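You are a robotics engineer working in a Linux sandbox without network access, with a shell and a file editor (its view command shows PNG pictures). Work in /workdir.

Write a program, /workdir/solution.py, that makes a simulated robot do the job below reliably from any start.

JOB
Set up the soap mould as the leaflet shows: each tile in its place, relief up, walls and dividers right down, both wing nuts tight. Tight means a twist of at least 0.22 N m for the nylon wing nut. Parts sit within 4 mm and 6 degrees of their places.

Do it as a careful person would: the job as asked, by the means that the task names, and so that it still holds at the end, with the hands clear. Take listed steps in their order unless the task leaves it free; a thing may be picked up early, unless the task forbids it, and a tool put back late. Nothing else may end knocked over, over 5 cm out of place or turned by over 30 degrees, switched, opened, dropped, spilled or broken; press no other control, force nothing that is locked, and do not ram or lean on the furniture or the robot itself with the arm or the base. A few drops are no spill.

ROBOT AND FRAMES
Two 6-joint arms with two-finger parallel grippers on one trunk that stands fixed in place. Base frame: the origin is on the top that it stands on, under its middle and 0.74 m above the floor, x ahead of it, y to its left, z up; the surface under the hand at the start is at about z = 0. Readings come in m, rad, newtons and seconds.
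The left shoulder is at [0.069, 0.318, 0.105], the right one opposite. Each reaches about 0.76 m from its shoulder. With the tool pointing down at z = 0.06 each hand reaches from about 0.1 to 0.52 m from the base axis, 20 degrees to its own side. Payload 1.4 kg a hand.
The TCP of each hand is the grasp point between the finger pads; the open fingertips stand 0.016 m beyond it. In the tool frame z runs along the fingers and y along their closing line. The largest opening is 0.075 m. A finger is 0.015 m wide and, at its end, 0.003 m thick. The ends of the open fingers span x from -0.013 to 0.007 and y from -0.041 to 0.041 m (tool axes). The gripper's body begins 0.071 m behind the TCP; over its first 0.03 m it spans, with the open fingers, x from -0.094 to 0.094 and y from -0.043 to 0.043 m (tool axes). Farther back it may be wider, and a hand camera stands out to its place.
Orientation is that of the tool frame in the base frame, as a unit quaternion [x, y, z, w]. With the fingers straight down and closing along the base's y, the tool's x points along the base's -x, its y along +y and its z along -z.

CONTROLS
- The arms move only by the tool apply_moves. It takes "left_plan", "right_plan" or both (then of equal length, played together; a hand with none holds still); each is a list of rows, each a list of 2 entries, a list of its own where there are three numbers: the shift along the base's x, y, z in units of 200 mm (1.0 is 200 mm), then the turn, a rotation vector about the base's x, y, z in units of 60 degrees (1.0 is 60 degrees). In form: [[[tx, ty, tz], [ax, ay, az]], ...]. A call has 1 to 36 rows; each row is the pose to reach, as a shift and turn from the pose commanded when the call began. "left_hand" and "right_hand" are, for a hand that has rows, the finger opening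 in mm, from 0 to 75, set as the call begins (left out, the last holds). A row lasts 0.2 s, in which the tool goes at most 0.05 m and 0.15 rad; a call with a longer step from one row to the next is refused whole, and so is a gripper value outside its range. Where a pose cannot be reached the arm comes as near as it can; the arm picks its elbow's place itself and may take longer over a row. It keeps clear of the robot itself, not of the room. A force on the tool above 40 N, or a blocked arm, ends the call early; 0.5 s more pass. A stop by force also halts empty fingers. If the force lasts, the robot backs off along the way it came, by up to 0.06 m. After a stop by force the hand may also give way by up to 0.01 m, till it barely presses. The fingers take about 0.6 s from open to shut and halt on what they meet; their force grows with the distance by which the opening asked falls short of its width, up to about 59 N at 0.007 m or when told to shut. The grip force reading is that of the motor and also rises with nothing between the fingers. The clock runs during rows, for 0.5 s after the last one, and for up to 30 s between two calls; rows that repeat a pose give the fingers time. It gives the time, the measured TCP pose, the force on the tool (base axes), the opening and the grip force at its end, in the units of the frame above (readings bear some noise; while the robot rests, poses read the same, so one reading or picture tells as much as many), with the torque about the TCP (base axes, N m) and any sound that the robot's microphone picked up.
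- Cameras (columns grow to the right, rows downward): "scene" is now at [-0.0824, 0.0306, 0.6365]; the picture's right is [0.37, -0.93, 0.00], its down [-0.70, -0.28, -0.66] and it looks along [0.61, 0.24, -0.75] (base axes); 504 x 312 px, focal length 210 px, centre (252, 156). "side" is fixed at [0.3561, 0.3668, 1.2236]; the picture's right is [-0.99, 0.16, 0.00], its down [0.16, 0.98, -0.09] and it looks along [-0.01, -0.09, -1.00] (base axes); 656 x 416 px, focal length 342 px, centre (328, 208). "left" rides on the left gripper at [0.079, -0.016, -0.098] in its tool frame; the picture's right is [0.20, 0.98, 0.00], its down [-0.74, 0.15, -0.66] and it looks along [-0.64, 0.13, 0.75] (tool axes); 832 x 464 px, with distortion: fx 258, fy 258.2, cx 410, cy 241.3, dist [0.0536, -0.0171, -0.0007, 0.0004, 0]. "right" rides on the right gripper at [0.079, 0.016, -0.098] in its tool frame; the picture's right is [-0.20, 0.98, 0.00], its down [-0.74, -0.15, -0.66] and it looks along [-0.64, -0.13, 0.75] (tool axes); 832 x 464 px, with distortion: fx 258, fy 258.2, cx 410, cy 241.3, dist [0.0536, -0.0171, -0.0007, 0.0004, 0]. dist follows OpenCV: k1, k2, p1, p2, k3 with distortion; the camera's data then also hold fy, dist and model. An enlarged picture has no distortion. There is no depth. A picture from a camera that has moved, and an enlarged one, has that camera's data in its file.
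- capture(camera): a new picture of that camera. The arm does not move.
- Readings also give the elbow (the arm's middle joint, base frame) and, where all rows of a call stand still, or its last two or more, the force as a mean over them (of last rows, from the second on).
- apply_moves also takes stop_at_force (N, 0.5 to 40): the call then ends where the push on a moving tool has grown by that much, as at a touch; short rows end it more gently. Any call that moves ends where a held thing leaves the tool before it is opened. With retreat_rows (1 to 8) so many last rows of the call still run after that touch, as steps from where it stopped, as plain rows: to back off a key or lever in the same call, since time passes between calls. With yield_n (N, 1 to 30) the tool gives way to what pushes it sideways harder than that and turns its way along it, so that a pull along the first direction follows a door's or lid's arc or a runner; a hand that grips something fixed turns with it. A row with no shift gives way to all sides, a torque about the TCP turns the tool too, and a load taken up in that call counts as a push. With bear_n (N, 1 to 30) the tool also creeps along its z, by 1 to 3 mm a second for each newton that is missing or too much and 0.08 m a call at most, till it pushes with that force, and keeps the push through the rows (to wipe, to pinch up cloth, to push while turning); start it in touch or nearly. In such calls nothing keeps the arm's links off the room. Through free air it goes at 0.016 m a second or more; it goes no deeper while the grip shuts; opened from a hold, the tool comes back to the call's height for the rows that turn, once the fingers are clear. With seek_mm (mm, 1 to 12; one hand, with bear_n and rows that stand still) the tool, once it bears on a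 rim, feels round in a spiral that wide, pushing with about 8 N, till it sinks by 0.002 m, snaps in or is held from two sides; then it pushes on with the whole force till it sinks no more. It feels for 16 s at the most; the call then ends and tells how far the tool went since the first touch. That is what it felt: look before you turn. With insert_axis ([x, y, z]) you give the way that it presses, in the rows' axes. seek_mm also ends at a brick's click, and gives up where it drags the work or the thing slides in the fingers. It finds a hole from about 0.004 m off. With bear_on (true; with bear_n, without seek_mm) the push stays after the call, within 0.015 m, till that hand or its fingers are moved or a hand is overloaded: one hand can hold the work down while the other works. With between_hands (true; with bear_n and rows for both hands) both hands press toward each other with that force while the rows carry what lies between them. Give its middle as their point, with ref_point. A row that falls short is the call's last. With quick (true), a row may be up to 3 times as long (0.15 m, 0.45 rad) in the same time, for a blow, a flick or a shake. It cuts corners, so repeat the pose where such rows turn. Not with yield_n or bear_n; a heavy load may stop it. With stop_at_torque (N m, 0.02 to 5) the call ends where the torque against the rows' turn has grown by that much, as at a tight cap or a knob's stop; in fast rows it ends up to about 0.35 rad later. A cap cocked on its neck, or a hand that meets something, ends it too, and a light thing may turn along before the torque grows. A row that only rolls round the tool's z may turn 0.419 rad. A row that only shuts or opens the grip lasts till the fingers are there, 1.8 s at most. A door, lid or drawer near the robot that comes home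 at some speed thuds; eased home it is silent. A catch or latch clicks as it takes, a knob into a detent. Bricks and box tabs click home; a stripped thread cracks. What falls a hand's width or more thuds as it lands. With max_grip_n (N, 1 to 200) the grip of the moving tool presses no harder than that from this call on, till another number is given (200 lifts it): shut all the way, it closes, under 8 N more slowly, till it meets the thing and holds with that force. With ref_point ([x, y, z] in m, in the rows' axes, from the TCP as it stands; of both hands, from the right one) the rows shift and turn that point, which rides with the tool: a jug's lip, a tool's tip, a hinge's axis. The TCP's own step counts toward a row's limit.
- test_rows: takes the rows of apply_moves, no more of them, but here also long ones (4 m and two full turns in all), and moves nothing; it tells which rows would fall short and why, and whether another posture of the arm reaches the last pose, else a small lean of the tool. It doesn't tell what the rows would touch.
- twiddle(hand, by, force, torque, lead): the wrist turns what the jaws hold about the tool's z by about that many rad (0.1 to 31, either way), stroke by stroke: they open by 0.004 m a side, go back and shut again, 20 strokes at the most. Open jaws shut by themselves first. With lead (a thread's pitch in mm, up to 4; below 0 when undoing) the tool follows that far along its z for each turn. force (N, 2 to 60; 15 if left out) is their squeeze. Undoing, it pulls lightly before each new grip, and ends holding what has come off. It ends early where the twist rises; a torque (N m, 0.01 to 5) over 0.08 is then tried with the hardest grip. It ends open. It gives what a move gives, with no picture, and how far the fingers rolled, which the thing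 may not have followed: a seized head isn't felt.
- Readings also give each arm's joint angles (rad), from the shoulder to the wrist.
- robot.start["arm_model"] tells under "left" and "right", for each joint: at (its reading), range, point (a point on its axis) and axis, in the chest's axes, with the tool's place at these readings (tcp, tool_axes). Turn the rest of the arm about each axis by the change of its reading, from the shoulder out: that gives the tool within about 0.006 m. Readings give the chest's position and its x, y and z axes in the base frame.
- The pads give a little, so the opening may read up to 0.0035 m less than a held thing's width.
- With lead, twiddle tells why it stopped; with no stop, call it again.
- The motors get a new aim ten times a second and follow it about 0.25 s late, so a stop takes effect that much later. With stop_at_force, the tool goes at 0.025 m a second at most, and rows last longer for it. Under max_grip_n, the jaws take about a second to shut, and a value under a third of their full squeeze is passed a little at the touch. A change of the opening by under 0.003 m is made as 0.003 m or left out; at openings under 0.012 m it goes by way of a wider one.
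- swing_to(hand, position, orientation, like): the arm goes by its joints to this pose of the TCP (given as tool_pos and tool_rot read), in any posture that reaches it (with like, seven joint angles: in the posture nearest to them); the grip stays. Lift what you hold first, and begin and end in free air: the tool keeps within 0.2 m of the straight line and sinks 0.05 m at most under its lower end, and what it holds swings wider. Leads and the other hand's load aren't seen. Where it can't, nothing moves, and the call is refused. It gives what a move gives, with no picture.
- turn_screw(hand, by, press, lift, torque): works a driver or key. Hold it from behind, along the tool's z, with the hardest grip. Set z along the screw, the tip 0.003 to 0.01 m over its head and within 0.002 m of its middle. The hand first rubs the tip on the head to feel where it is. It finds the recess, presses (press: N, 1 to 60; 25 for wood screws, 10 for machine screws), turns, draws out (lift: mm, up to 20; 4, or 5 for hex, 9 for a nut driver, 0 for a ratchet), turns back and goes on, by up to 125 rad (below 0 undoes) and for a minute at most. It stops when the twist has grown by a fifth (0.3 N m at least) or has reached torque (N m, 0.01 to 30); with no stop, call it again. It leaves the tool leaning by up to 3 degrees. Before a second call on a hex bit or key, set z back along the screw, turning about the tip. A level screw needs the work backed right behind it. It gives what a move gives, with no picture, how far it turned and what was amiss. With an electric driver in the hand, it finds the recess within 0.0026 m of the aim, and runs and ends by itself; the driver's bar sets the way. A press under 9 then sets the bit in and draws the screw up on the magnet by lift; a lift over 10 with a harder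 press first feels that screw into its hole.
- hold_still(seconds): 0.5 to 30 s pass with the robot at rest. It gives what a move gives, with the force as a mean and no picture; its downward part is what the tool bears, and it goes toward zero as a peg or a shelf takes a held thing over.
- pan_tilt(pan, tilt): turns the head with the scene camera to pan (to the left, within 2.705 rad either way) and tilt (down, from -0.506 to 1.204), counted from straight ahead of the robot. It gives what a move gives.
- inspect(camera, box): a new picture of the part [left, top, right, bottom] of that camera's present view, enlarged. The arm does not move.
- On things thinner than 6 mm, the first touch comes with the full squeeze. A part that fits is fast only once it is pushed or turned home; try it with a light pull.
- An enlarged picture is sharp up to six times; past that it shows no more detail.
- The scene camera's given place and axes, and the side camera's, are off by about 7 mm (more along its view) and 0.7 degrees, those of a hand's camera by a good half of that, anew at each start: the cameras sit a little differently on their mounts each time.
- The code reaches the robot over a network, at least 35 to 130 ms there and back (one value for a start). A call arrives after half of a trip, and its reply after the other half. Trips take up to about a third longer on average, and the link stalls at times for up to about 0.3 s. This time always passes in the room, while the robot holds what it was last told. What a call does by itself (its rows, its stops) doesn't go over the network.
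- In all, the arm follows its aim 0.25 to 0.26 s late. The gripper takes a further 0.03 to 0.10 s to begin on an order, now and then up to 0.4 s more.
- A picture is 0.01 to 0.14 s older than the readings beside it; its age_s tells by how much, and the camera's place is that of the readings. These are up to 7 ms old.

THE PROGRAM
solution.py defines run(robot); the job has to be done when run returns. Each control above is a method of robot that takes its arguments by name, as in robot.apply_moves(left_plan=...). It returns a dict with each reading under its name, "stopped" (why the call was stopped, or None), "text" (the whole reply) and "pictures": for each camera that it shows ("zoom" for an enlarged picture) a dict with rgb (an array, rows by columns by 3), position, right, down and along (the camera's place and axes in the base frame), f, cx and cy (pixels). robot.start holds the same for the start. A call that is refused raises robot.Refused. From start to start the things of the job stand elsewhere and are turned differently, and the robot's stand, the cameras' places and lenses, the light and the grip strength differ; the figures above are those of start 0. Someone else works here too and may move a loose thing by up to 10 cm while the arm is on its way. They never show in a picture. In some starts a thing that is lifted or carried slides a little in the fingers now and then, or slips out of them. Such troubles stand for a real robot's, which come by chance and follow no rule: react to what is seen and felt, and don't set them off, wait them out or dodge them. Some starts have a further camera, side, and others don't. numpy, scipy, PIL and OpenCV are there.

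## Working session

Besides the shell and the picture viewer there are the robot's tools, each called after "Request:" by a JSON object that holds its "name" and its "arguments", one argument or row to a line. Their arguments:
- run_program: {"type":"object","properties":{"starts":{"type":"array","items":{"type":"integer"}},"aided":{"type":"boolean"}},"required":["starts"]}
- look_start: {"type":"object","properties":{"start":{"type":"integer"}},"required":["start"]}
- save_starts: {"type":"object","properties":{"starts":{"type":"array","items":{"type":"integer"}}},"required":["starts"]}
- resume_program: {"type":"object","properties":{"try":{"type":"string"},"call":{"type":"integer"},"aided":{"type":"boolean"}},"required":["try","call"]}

Start 0 reads:
time: 0.0
left_tool_pos: [0.1881, 0.629, 0.1095]
left_tool_rot: [-0.004, 1.0, 0.005, -0.003]
left_force: [-0.4, 0.2, -0.1]
left_wrist_torque: [-0.01, -0.02, 0.02]
left_opening: 0.075
left_finger_force: 0.1
left_joint angles: [-1.084, 0.38, 0.0, 1.431, 1.323, 1.581, -1.077]
left_elbow: [0.1151, 0.4039, 0.3501]
right_tool_pos: [0.3964, -0.2951, 0.119]
right_tool_rot: [-0.001, 1.0, 0.005, -0.018]
right_force: [-0.1, -1.1, -1.0]
right_wrist_torque: [0.02, -0.02, 0.02]
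right_opening: 0.075
right_finger_force: 0.0
right_joint angles: [0.009, 0.459, 0.0, 1.288, 1.429, 1.56, 0.005]
right_elbow: [0.1971, -0.299, 0.342]
chest position: [-0.0, -0.0001, 0.1048]
chest axes: [[1.0, 0.0, 0.0], [0.0, 1.0, 0.0], [0.0, 0.0, 1.0]]
head pan, tilt: [0.375, 0.853]
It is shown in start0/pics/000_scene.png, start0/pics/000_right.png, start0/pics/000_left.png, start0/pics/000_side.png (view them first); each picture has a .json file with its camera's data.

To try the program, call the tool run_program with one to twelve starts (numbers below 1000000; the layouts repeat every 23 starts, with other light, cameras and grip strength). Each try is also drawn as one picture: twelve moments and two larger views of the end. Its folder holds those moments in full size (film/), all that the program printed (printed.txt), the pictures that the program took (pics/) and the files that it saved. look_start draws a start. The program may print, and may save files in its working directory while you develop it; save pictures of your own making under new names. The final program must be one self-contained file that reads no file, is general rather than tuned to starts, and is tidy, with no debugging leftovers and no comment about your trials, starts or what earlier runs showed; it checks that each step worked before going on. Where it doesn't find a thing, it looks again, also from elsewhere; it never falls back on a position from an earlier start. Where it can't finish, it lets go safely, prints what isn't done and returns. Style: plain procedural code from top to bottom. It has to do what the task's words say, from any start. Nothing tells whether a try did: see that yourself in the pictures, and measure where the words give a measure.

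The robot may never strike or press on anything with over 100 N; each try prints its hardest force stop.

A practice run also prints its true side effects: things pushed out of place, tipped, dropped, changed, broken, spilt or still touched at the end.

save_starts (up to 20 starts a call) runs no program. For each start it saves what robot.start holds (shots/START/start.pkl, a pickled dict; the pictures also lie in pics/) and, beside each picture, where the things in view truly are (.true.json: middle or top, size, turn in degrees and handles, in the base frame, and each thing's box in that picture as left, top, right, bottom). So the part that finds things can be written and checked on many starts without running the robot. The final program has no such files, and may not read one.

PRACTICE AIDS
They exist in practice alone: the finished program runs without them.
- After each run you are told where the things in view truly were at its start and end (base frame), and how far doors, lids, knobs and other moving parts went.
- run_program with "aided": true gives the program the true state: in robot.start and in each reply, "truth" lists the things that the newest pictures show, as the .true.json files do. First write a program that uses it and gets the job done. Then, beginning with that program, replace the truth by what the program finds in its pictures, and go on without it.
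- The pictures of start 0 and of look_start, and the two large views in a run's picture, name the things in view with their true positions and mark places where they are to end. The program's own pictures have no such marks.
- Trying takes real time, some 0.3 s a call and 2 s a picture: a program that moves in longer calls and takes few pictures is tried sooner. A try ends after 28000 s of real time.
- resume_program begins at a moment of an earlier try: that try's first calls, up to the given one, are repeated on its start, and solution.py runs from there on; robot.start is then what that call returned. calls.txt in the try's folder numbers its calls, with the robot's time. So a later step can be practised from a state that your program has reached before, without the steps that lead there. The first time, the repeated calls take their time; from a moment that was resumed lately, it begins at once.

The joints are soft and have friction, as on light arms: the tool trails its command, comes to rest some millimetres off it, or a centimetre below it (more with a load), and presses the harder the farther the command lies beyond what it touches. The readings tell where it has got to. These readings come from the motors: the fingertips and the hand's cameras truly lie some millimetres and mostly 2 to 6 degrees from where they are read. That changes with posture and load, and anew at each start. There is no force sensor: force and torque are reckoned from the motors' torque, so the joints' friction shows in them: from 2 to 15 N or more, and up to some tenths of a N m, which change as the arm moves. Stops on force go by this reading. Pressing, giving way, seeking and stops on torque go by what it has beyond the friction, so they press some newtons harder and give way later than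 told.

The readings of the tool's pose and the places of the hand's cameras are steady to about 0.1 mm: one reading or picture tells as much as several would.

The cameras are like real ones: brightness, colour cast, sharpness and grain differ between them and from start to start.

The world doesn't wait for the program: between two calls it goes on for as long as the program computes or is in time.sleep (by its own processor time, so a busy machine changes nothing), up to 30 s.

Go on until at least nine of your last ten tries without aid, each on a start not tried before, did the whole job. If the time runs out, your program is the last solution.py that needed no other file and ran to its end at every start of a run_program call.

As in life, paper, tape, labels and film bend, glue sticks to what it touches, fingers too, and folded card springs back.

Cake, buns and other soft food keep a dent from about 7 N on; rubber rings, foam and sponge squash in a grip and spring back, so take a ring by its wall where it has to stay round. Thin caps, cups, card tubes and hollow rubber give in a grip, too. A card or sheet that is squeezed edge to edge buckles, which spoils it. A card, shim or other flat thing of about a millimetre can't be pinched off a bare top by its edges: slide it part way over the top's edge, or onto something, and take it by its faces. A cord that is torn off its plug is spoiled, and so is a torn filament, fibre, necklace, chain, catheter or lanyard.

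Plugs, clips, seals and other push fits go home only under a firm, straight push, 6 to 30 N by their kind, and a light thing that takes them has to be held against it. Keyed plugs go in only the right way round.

```bash
cd /workdir && ls -laR . | head -50 && cat start0/pics/*.json && nproc && free -g && python3 -c "import cv2, scipy, numpy; print(cv2.__version__, scipy.__version__, numpy.__version__)"; python3 --version
```

```text
.:
total 16
drwxr-xr-x  4 agent agent 4096 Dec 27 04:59 .
drwxr-xr-x 22 root  root  4096 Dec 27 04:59 ..
drwxr-xr-x  2 agent agent 4096 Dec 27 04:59 pics
drwxr-xr-x  3 agent agent 4096 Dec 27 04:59 start0

./pics:
total 8
drwxr-xr-x 2 agent agent 4096 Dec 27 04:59 .
drwxr-xr-x 4 agent agent 4096 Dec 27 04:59 ..

./start0:
total 12
drwxr-xr-x 3 agent agent 4096 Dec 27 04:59 .
drwxr-xr-x 4 agent agent 4096 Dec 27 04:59 ..
drwxr-xr-x 2 agent agent 4096 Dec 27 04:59 pics

./start0/pics:
total 1564
drwxr-xr-x 2 agent agent   4096 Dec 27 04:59 .
drwxr-xr-x 3 agent agent   4096 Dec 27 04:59 ..
-rw-r--r-- 1 agent agent    276 Jan  1  1970 000_left.json
-rw-r--r-- 1 agent agent 486050 Jan  1  1970 000_left.png
-rw-r--r-- 1 agent agent    278 Jan  1  1970 000_right.json
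-rw-r--r-- 1 agent agent 468986 Jan  1  1970 000_right.png
-rw-r--r-- 1 agent agent    199 Jan  1  1970 000_scene.json
-rw-r--r-- 1 agent agent 248435 Jan  1  1970 000_scene.png
-rw-r--r-- 1 agent agent    198 Jan  1  1970 000_side.json
-rw-r--r-- 1 agent agent 367321 Jan  1  1970 000_side.png
{"position": [0.1102, 0.6101, 0.2078], "right": [-0.2108, 0.9775, 0.0124], "down": [0.742, 0.1517, 0.6529], "along": [0.6363, 0.1469, -0.7573], "f": 258.0, "cx": 410.0, "cy": 241.3, "fy": 258.2, "dist": [0.0536, -0.0171, -0.0007, 0.0004, 0], "model": "radial", "age_s": 0.026}{"position": [0.3211, -0.2811, 0.2195], "right": [0.2002, 0.9798, 0.0044], "down": [0.7611, -0.1584, 0.6289], "along": [0.617, -0.1225, -0.7774], "f": 258.0, "cx": 410.0, "cy": 241.3, "fy": 258.2, "dist": [0.0536, -0.0171, -0.0007, 0.0004, 0], "model": "radial", "age_s": 0.024}{"position": [-0.0824, 0.0306, 0.6365], "right": [0.3669, -0.9303, 0.0], "down": [-0.7007, -0.2764, -0.6577], "along": [0.6119, 0.2413, -0.7532], "f": 210.3, "cx": 252.0, "cy": 156.0, "age_s": 0.023}{"position": [0.3561, 0.3668, 1.2236], "right": [-0.9876, 0.1571, 0.0], "down": [0.1565, 0.9835, -0.0913], "along": [-0.0144, -0.0902, -0.9958], "f": 342.2, "cx": 328.0, "cy": 208.0, "age_s": 0.046}2
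               total        used        free      shared  buff/cache   available
Mem:               3           0           3           0           0           3
Swap:              0           0           0
4.12.0 1.16.1 2.3.5
Python 3.13.15
```

View /workdir/start0/pics/000_scene.png

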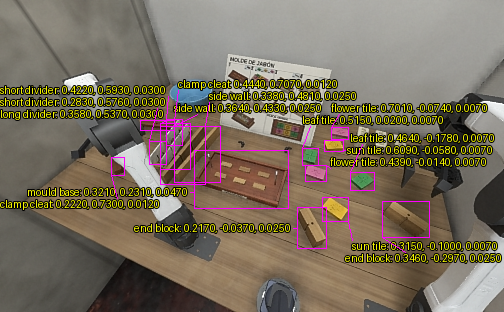

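View /workdir/start0/pics/000_right.png

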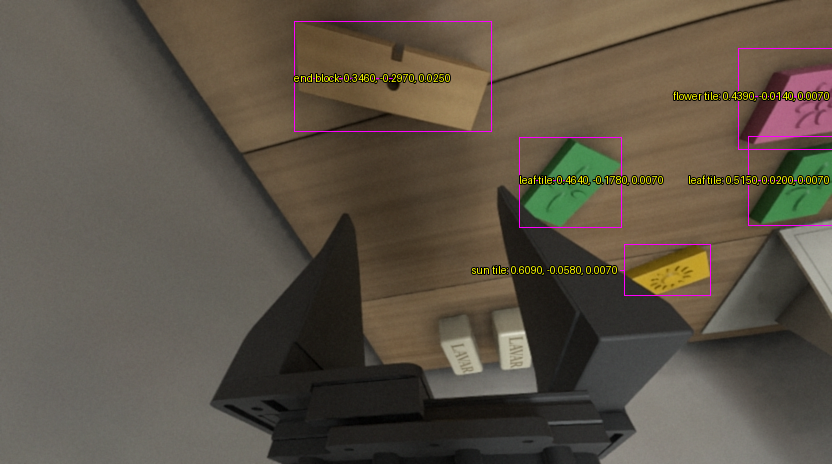

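View /workdir/start0/pics/000_left.png

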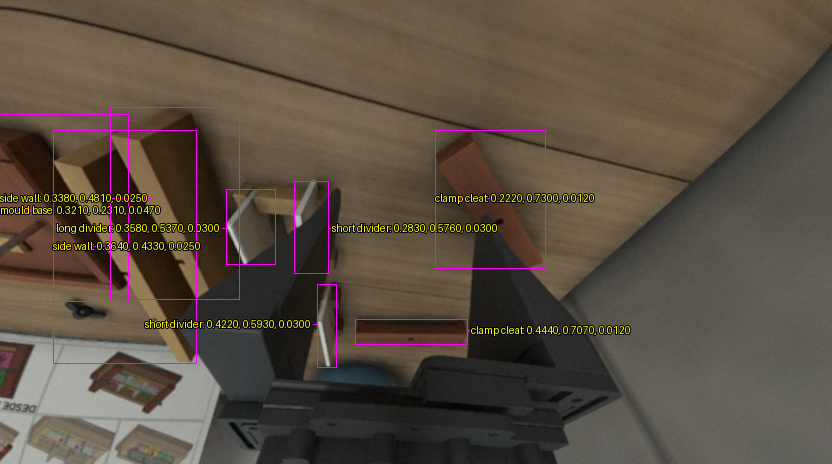

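View /workdir/start0/pics/000_side.png

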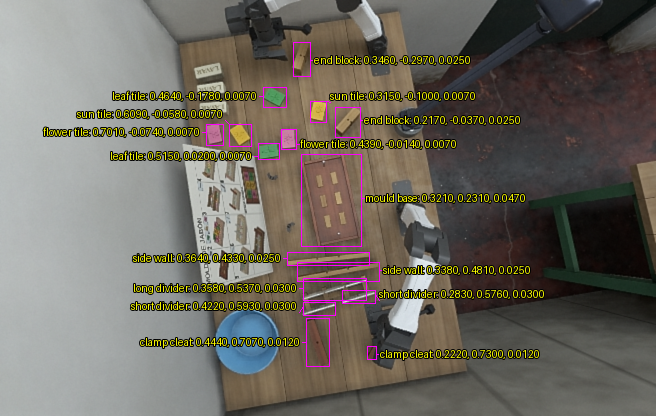

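Request:
{"name": "save_starts", "arguments": {
  "starts": [0,1,2,3,4,5,6,7,8,9,10,11,12,13,14,15,16,17,18,19]
}}

```text
shots/0: start.pkl, pics/000_scene.true.json, pics/000_right.true.json, pics/000_left.true.json, pics/000_side.true.json
shots/1: start.pkl, pics/000_scene.true.json, pics/000_right.true.json, pics/000_left.true.json, pics/000_side.true.json
shots/2: start.pkl, pics/000_scene.true.json, pics/000_right.true.json, pics/000_left.true.json, pics/000_side.true.json
shots/3: start.pkl, pics/000_scene.true.json, pics/000_right.true.json, pics/000_left.true.json, pics/000_side.true.json
shots/4: start.pkl, pics/000_scene.true.json, pics/000_right.true.json, pics/000_left.true.json, pics/000_side.true.json
shots/5: start.pkl, pics/000_scene.true.json, pics/000_right.true.json, pics/000_left.true.json, pics/000_side.true.json
shots/6: start.pkl, pics/000_scene.true.json, pics/000_right.true.json, pics/000_left.true.json, pics/000_side.true.json
shots/7: start.pkl, pics/000_scene.true.json, pics/000_right.true.json, pics/000_left.true.json, pics/000_side.true.json
shots/8: start.pkl, pics/000_scene.true.json, pics/000_right.true.json, pics/000_left.true.json, pics/000_side.true.json
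shots/9: start.pkl, pics/000_scene.true.json, pics/000_right.true.json, pics/000_left.true.json, pics/000_side.true.json
shots/10: start.pkl, pics/000_scene.true.json, pics/000_right.true.json, pics/000_left.true.json, pics/000_side.true.json
shots/11: start.pkl, pics/000_scene.true.json, pics/000_right.true.json, pics/000_left.true.json, pics/000_side.true.json
shots/12: start.pkl, pics/000_scene.true.json, pics/000_right.true.json, pics/000_left.true.json, pics/000_side.true.json
shots/13: start.pkl, pics/000_scene.true.json, pics/000_right.true.json, pics/000_left.true.json, pics/000_side.true.json
shots/14: start.pkl, pics/000_scene.true.json, pics/000_right.true.json, pics/000_left.true.json, pics/000_side.true.json
shots/15: start.pkl, pics/000_scene.true.json, pics/000_right.true.json, pics/000_left.true.json, pics/000_side.true.json
shots/16: start.pkl, pics/000_scene.true.json, pics/000_right.true.json, pics/000_left.true.json, pics/000_side.true.json
shots/17: start.pkl, pics/000_scene.true.json, pics/000_right.true.json, pics/000_left.true.json, pics/000_side.true.json
shots/18: start.pkl, pics/000_scene.true.json, pics/000_right.true.json, pics/000_left.true.json, pics/000_side.true.json
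shots/19: start.pkl, pics/000_scene.true.json, pics/000_right.true.json, pics/000_left.true.json, pics/000_side.true.json
```

Request:
{"name": "save_starts", "arguments": {
  "starts": [20,21,22]
}}

```text
shots/20: start.pkl, pics/000_scene.true.json, pics/000_right.true.json, pics/000_left.true.json, pics/000_side.true.json
shots/21: start.pkl, pics/000_scene.true.json, pics/000_right.true.json, pics/000_left.true.json, pics/000_side.true.json
shots/22: start.pkl, pics/000_scene.true.json, pics/000_right.true.json, pics/000_left.true.json, pics/000_side.true.json
```

```bash
cd /workdir && cat shots/0/pics/000_side.true.json; echo; ls shots/0/pics; python3 -c "
import pickle
s=pickle.load(open('shots/0/start.pkl','rb'))
for k,v in s.items():
    if k=='pictures':
        for c,p in v.items(): print(c,{a:(b if a!='rgb' else b.shape) for a,b in p.items()})
    else: print(k,':',v)
"
```

```text
{"time_s": 0.0, "things": [{"name": "mould base", "centre": [0.321, 0.231, 0.047], "size": [0.304, 0.156, 0.094], "yaw": -87.0, "tilt": 0, "foot_top_z": [0.0, 0.094], "box": [301, 154, 361, 246]}, {"name": "flower tile", "centre": [0.439, -0.014, 0.007], "size": [0.067, 0.047, 0.015], "yaw": -93.0, "tilt": 0, "foot_top_z": [0.0, 0.015], "box": [281, 129, 296, 149]}, {"name": "sun tile", "centre": [0.609, -0.058, 0.007], "size": [0.067, 0.047, 0.015], "yaw": -65.0, "tilt": 0, "foot_top_z": [0.0, 0.015], "box": [229, 124, 251, 146]}, {"name": "leaf tile", "centre": [0.464, -0.178, 0.007], "size": [0.067, 0.047, 0.015], "yaw": -37.0, "tilt": 0, "foot_top_z": [0.0, 0.015], "box": [263, 87, 286, 107]}, {"name": "leaf tile", "centre": [0.515, 0.02, 0.007], "size": [0.067, 0.047, 0.015], "yaw": 0.0, "tilt": 0, "foot_top_z": [0.0, 0.015], "box": [258, 143, 279, 159]}, {"name": "sun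 tile", "centre": [0.315, -0.1, 0.007], "size": [0.067, 0.047, 0.015], "yaw": 68.0, "tilt": 0, "foot_top_z": [0.0, 0.015], "box": [310, 101, 326, 122]}, {"name": "flower tile", "centre": [0.701, -0.074, 0.007], "size": [0.067, 0.047, 0.015], "yaw": -86.0, "tilt": 0, "foot_top_z": [0.0, 0.015], "box": [206, 124, 223, 145]}, {"name": "long divider", "centre": [0.358, 0.537, 0.03], "size": [0.223, 0.004, 0.05], "yaw": 7.0, "tilt": 0, "foot_top_z": [0.005, 0.055], "box": [303, 278, 366, 300]}, {"name": "side wall", "centre": [0.364, 0.433, 0.025], "size": [0.28, 0.014, 0.05], "yaw": -3.0, "tilt": 0, "foot_top_z": [0.0, 0.05], "box": [287, 252, 369, 265]}, {"name": "end block", "centre": [0.217, -0.037, 0.025], "size": [0.03, 0.102, 0.05], "yaw": -50.0, "tilt": 0, "foot_top_z": [0.0, 0.05], "box": [335, 107, 360, 137]}, {"name": "short divider", "centre": [0.283, 0.576, 0.03], "size": [0.111, 0.004, 0.05], "yaw": 7.0, "tilt": 0, "foot_top_z": [0.005, 0.055], "box": [342, 290, 375, 303]}, {"name": "clamp cleat", "centre": [0.222, 0.73, 0.012], "size": [0.03, 0.156, 0.024], "yaw": 141.0, "tilt": 0, "foot_top_z": [0.0, 0.024], "box": [367, 346, 376, 359]}, {"name": "side wall", "centre": [0.338, 0.481, 0.025], "size": [0.28, 0.014, 0.05], "yaw": 1.0, "tilt": 0, "foot_top_z": [0.0, 0.05], "box": [297, 262, 379, 281]}, {"name": "end block", "centre": [0.346, -0.297, 0.025], "size": [0.03, 0.102, 0.05], "yaw": -26.0, "tilt": 0, "foot_top_z": [0.0, 0.05], "box": [293, 42, 310, 76]}, {"name": "short divider", "centre": [0.422, 0.593, 0.03], "size": [0.111, 0.004, 0.05], "yaw": 7.0, "tilt": 0, "foot_top_z": [0.005, 0.055], "box": [303, 302, 335, 315]}, {"name": "clamp cleat", "centre": [0.444, 0.707, 0.012], "size": [0.03, 0.156, 0.024], "yaw": 11.0, "tilt": 0, "foot_top_z": [0.0, 0.024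], "box": [306, 318, 329, 366]}]}
000_left.json
000_left.png
000_left.true.json
000_right.json
000_right.png
000_right.true.json
000_scene.json
000_scene.png
000_scene.true.json
000_side.json
000_side.png
000_side.true.json
stopped : None
text : time: 0.0
left_tool_pos: [0.1881, 0.629, 0.1095]
left_tool_rot: [-0.004, 1.0, 0.005, -0.003]
left_force: [-0.4, 0.2, -0.1]
left_wrist_torque: [-0.01, -0.02, 0.02]
left_opening: 0.075
left_finger_force: 0.1
left_joint angles: [-1.084, 0.38, 0.0, 1.431, 1.323, 1.581, -1.077]
left_elbow: [0.1151, 0.4039, 0.3501]
right_tool_pos: [0.3964, -0.2951, 0.119]
right_tool_rot: [-0.001, 1.0, 0.005, -0.018]
right_force: [-0.1, -1.1, -1.0]
right_wrist_torque: [0.02, -0.02, 0.02]
right_opening: 0.075
right_finger_force: 0.0
right_joint angles: [0.009, 0.459, 0.0, 1.288, 1.429, 1.56, 0.005]
right_elbow: [0.1971, -0.299, 0.342]
chest position: [-0.0, -0.0001, 0.1048]
chest axes: [[1.0, 0.0, 0.0], [0.0, 1.0, 0.0], [0.0, 0.0, 1.0]]
head pan, tilt: [0.375, 0.853]
time : 0.0
left_tool_pos : [0.1881, 0.629, 0.1095]
left_tool_rot : [-0.004, 1.0, 0.005, -0.003]
left_force : [-0.4, 0.2, -0.1]
left_wrist_torque : [-0.01, -0.02, 0.02]
left_opening : 0.075
left_finger_force : 0.1
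left_joint angles : [-1.084, 0.38, 0.0, 1.431, 1.323, 1.581, -1.077]
left_elbow : [0.1151, 0.4039, 0.3501]
right_tool_pos : [0.3964, -0.2951, 0.119]
right_tool_rot : [-0.001, 1.0, 0.005, -0.018]
right_force : [-0.1, -1.1, -1.0]
right_wrist_torque : [0.02, -0.02, 0.02]
right_opening : 0.075
right_finger_force : 0.0
right_joint angles : [0.009, 0.459, 0.0, 1.288, 1.429, 1.56, 0.005]
right_elbow : [0.1971, -0.299, 0.342]
chest position : [-0.0, -0.0001, 0.1048]
chest axes : [[1.0, 0.0, 0.0], [0.0, 1.0, 0.0], [0.0, 0.0, 1.0]]
head pan, tilt : [0.375, 0.853]
scene {'position': array([-0.0824,  0.0306,  0.6365]), 'right': array([ 0.3669, -0.9303,  0.    ]), 'down': array([-0.7007, -0.2764, -0.6577]), 'along': array([ 0.6119,  0.2413, -0.7532]), 'f': 210.3, 'cx': 252.0, 'cy': 156.0, 'age_s': 0.023, 'rgb': (312, 504, 3)}
right {'position': array([ 0.3211, -0.2811,  0.2195]), 'right': array([0.2002, 0.9798, 0.0044]), 'down': array([ 0.7611, -0.1584,  0.6289]), 'along': array([ 0.617 , -0.1225, -0.7774]), 'f': 258.0, 'cx': 410.0, 'cy': 241.3, 'fy': 258.2, 'dist': array([ 0.0536, -0.0171, -0.0007,  0.0004,  0.    ]), 'model': 'radial', 'age_s': 0.024, 'rgb': (464, 832, 3)}
left {'position': array([0.1102, 0.6101, 0.2078]), 'right': array([-0.2108,  0.9775,  0.0124]), 'down': array([0.742 , 0.1517, 0.6529]), 'along': array([ 0.6363,  0.1469, -0.7573]), 'f': 258.0, 'cx': 410.0, 'cy': 241.3, 'fy': 258.2, 'dist': array([ 0.0536, -0.0171, -0.0007,  0.0004,  0.    ]), 'model': 'radial', 'age_s': 0.026, 'rgb': (464, 832, 3)}
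side {'position': array([0.3561, 0.3668, 1.2236]), 'right': array([-0.9876,  0.1571,  0.    ]), 'down': array([ 0.1565,  0.9835, -0.0913]), 'along': array([-0.0144, -0.0902, -0.9958]), 'f': 342.2, 'cx': 328.0, 'cy': 208.0, 'age_s': 0.046, 'rgb': (416, 656, 3)}
arm_model : {'left': {'at': [-1.08472, 0.38083, 0.0, 1.43187, 1.32348, 1.58197, -1.07617], 'range': [[-2.58309, 3.01942], [-1.53589, 2.05949], [0.0, 0.0], [0.03491, 3.05433], [-1.53589, 1.53589], [0.03491, 3.10669], [-2.05949, 2.05949]], 'point': [[0.06, 0.3, -0.0409], [0.0694, 0.3177, 0.0], [0.0694, 0.3177, 0.0], [0.1152, 0.4044, 0.2451], [0.2331, 0.6274, 0.2447], [0.2517, 0.6627, 0.1709], [0.233, 0.6282, 0.1354]], 'axis': [[0.0, 0.0, -1.0], [-0.8842, 0.4672, 0.0], [0.0, 0.0, 0.0], [-0.8842, 0.4672, 0.0], [-0.8842, 0.4672, 0.0], [0.4672, 0.8841, 0.0054], [0.0074, -0.01, 0.9999]], 'slides': [False, False, False, False, False, False, False], 'tcp': [0.188, 0.6291, 0.0047], 'tool_axes': [[-0.9999, -0.0085, 0.0073], [-0.0085, 0.9999, 0.0101], [-0.0074, 0.01, -0.9999]]}, 'right': {'at': [0.00873, 0.45955, 0.0, 1.28753, 1.42908, 1.55998, 0.00559], 'range': [[-2.58309, 3.01942], [-1.53589, 2.05949], [0.0, 0.0], [0.03491, 3.05433], [-1.53589, 1.53589], [0.03491, 3.10669], [-2.05949, 2.05949]], 'point': [[0.06, -0.3, -0.0409], [0.08, -0.2998, 0.0], [0.08, -0.2998, 0.0], [0.1971, -0.2988, 0.2366], [0.4488, -0.2966, 0.2527], [0.4857, -0.2963, 0.1774], [0.445, -0.2963, 0.1435]], 'axis': [[0.0, 0.0, 1.0], [-0.0087, 1.0, 0.0], [0.0, 0.0, 0.0], [-0.0087, 1.0, 0.0], [-0.0087, 1.0, 0.0], [-0.9994, -0.0087, 0.0346], [-0.0347, 0.0106, -0.9993]], 'slides': [False, False, False, False, False, False, False], 'tcp': [0.3965, -0.295, 0.0141], 'tool_axes': [[-0.9994, -0.0031, 0.0347], [-0.0027, 0.9999, 0.0107], [-0.0347, 0.0106, -0.9993]]}}
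```

```bash
cd /workdir && mkdir -p dev && cat > dev/mont.py <<'EOF'
import pickle, numpy as np, cv2, sys
from PIL import Image
ims=[]
for i in range(23):
    s=pickle.load(open(f'shots/{i}/start.pkl','rb'))
    print(i, list(s['pictures']), s['pictures']['scene']['rgb'].shape, s['pictures']['scene']['f'], s['pictures']['scene']['position'], s['head pan, tilt'], s['left_tool_pos'], s['right_tool_pos'], s['pictures']['left']['f'], s['pictures']['left']['rgb'].shape, s['pictures'].get('side',{}).get('position'))
    im=s['pictures']['scene']['rgb'].copy()
    im=cv2.resize(im,(504,312))
    cv2.putText(im,str(i),(5,25),0,0.9,(255,255,0),2)
    ims.append(im)
ims.append(np.zeros_like(ims[0]))
for k in range(2):
    M=np.vstack([np.hstack(ims[k*12+r*3:k*12+r*3+3]) for r in range(4)])
    Image.fromarray(M).save(f'dev/scene_m{k}.png')
EOF
python3 dev/mont.py
```

```text
0 ['scene', 'right', 'left', 'side'] (312, 504, 3) 210.3 [-0.0824  0.0306  0.6365] [0.375, 0.853] [0.1881, 0.629, 0.1095] [0.3964, -0.2951, 0.119] 258.0 (464, 832, 3) [0.3561 0.3668 1.2236]
1 ['scene', 'right', 'left', 'side'] (312, 504, 3) 233.2 [-0.0817  0.0029  0.6298] [0.037, 0.937] [0.3956, 0.2956, 0.1129] [0.3965, -0.2955, 0.1193] 258.0 (464, 832, 3) [ 0.5192 -0.5621  0.9841]
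2 ['scene', 'right', 'left', 'side'] (312, 504, 3) 190.4 [-0.1     0.0018  0.6124] [0.03, 1.187] [0.3927, 0.2953, 0.119] [0.3956, -0.2958, 0.124] 258.0 (464, 832, 3) [-0.1738  0.4513  0.9496]
3 ['scene', 'right', 'left', 'side'] (312, 504, 3) 248.1 [-0.0892  0.0163  0.6234] [0.227, 1.021] [0.3975, 0.2951, 0.1139] [0.3987, -0.2955, 0.1196] 258.0 (464, 832, 3) [ 0.2887 -0.4151  0.9928]
4 ['scene', 'right', 'left', 'side'] (312, 504, 3) 206.8 [-0.0901  0.0014  0.6207] [0.019, 1.058] [0.3963, 0.2952, 0.1135] [0.3979, -0.2951, 0.1196] 258.0 (464, 832, 3) [-0.1417  0.5341  0.9299]
5 ['scene', 'right', 'left', 'side'] (312, 504, 3) 196.1 [-0.0991  0.027   0.6176] [0.417, 1.103] [0.1885, 0.6296, 0.1119] [0.3957, -0.2956, 0.1201] 258.0 (464, 832, 3) [-0.0234  0.6951  0.9537]
6 ['scene', 'right', 'left', 'side'] (312, 504, 3) 206.6 [-0.088  -0.0015  0.6228] [-0.021, 1.03] [0.3965, 0.2949, 0.1137] [0.3946, -0.2962, 0.1207] 258.0 (464, 832, 3) [0.6722 0.5649 0.9768]
7 ['scene', 'right', 'left', 'side'] (312, 504, 3) 193.3 [-9.520e-02  1.000e-04  6.162e-01] [0.0, 1.126] [0.3967, 0.2953, 0.1134] [0.3992, -0.2948, 0.1193] 258.0 (464, 832, 3) [-0.0052 -0.1764  1.0884]
8 ['scene', 'right', 'left', 'side'] (312, 504, 3) 244.1 [-0.0884  0.0038  0.6225] [0.054, 1.033] [0.3968, 0.2958, 0.1126] [0.3966, -0.2951, 0.1193] 258.0 (464, 832, 3) [-0.0407  0.2146  1.0995]
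9 ['scene', 'right', 'left', 'side'] (312, 504, 3) 191.0 [-0.0847  0.0035  0.6263] [0.047, 0.981] [0.3972, 0.2953, 0.113] [0.3967, -0.2951, 0.1191] 258.0 (464, 832, 3) [-0.0432 -0.2579  1.1647]
10 ['scene', 'right', 'left', 'side'] (312, 504, 3) 257.6 [-0.09    0.0145  0.6199] [0.202, 1.049] [0.3973, 0.2951, 0.112] [0.3966, -0.2953, 0.1191] 258.0 (464, 832, 3) [0.2754 0.349  1.1774]
11 ['scene', 'right', 'left', 'side'] (312, 504, 3) 190.0 [-0.0953  0.0029  0.6162] [0.045, 1.126] [0.3971, 0.2953, 0.1125] [0.3971, -0.2956, 0.1191] 258.0 (464, 832, 3) [ 0.5965 -0.2542  1.157 ]
12 ['scene', 'right', 'left', 'side'] (312, 504, 3) 197.7 [-0.0789  0.0058  0.6337] [0.072, 0.888] [0.3975, 0.2957, 0.1243] [0.3965, -0.2955, 0.1236] 258.0 (464, 832, 3) [-0.0898  0.5065  0.9414]
13 ['scene', 'right', 'left', 'side'] (312, 504, 3) 194.0 [-0.0841  0.0276  0.6329] [0.349, 0.897] [0.189, 0.6292, 0.1103] [0.3972, -0.2947, 0.1196] 258.0 (464, 832, 3) [0.4071 0.1699 1.2039]
14 ['scene', 'right', 'left', 'side'] (312, 504, 3) 256.7 [-0.0854  0.0034  0.6255] [0.045, 0.991] [0.3954, 0.2951, 0.1138] [0.3974, -0.296, 0.1196] 258.0 (464, 832, 3) [-0.1424 -0.5643  0.9468]
15 ['scene', 'right', 'left', 'side'] (312, 504, 3) 187.9 [-0.098   0.0191  0.6162] [0.298, 1.126] [0.3968, 0.2947, 0.108] [0.3988, -0.2946, 0.1185] 258.0 (464, 832, 3) [-0.1965 -0.4382  0.8772]
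16 ['scene', 'right', 'left', 'side'] (312, 504, 3) 195.9 [-8.450e-02 -6.000e-04  6.264e-01] [-0.009, 0.979] [0.3957, 0.2955, 0.108] [0.4004, -0.294, 0.1323] 258.0 (464, 832, 3) [ 0.1833 -0.5099  1.0178]
17 ['scene', 'right', 'left', 'side'] (312, 504, 3) 233.5 [-0.094   0.0109  0.618 ] [0.164, 1.1] [0.3984, 0.2947, 0.1122] [0.3973, -0.2958, 0.1193] 258.0 (464, 832, 3) [-0.0883 -0.4088  0.9472]
18 ['scene', 'right', 'left', 'side'] (312, 504, 3) 243.0 [-0.0839  0.0066  0.6275] [0.087, 0.965] [0.393, 0.2951, 0.1139] [0.3988, -0.2956, 0.1194] 258.0 (464, 832, 3) [-0.0087  0.5449  1.0285]
19 ['scene', 'right', 'left', 'side'] (312, 504, 3) 229.2 [-0.0938  0.0121  0.6183] [0.18, 1.094] [0.1892, 0.6286, 0.1096] [0.3971, -0.2948, 0.1195] 258.0 (464, 832, 3) [-0.0349 -0.3436  0.919 ]
20 ['scene', 'right', 'left', 'side'] (312, 504, 3) 212.3 [-0.0947  0.014   0.6178] [0.209, 1.101] [0.3966, 0.2955, 0.1134] [0.3961, -0.2952, 0.1198] 258.0 (464, 832, 3) [0.3829 0.496  1.1152]
21 ['scene', 'right', 'left', 'side'] (312, 504, 3) 241.5 [-0.0927  0.0126  0.6193] [0.185, 1.079] [0.3936, 0.2951, 0.1129] [0.3964, -0.2951, 0.1188] 258.0 (464, 832, 3) [0.014  0.6272 1.0113]
22 ['scene', 'right', 'left', 'side'] (312, 504, 3) 218.4 [-8.730e-02  4.000e-04  6.235e-01] [0.005, 1.019] [0.3922, 0.2954, 0.1144] [0.3972, -0.2951, 0.1188] 258.0 (464, 832, 3) [0.5874 0.3092 1.4952]
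```

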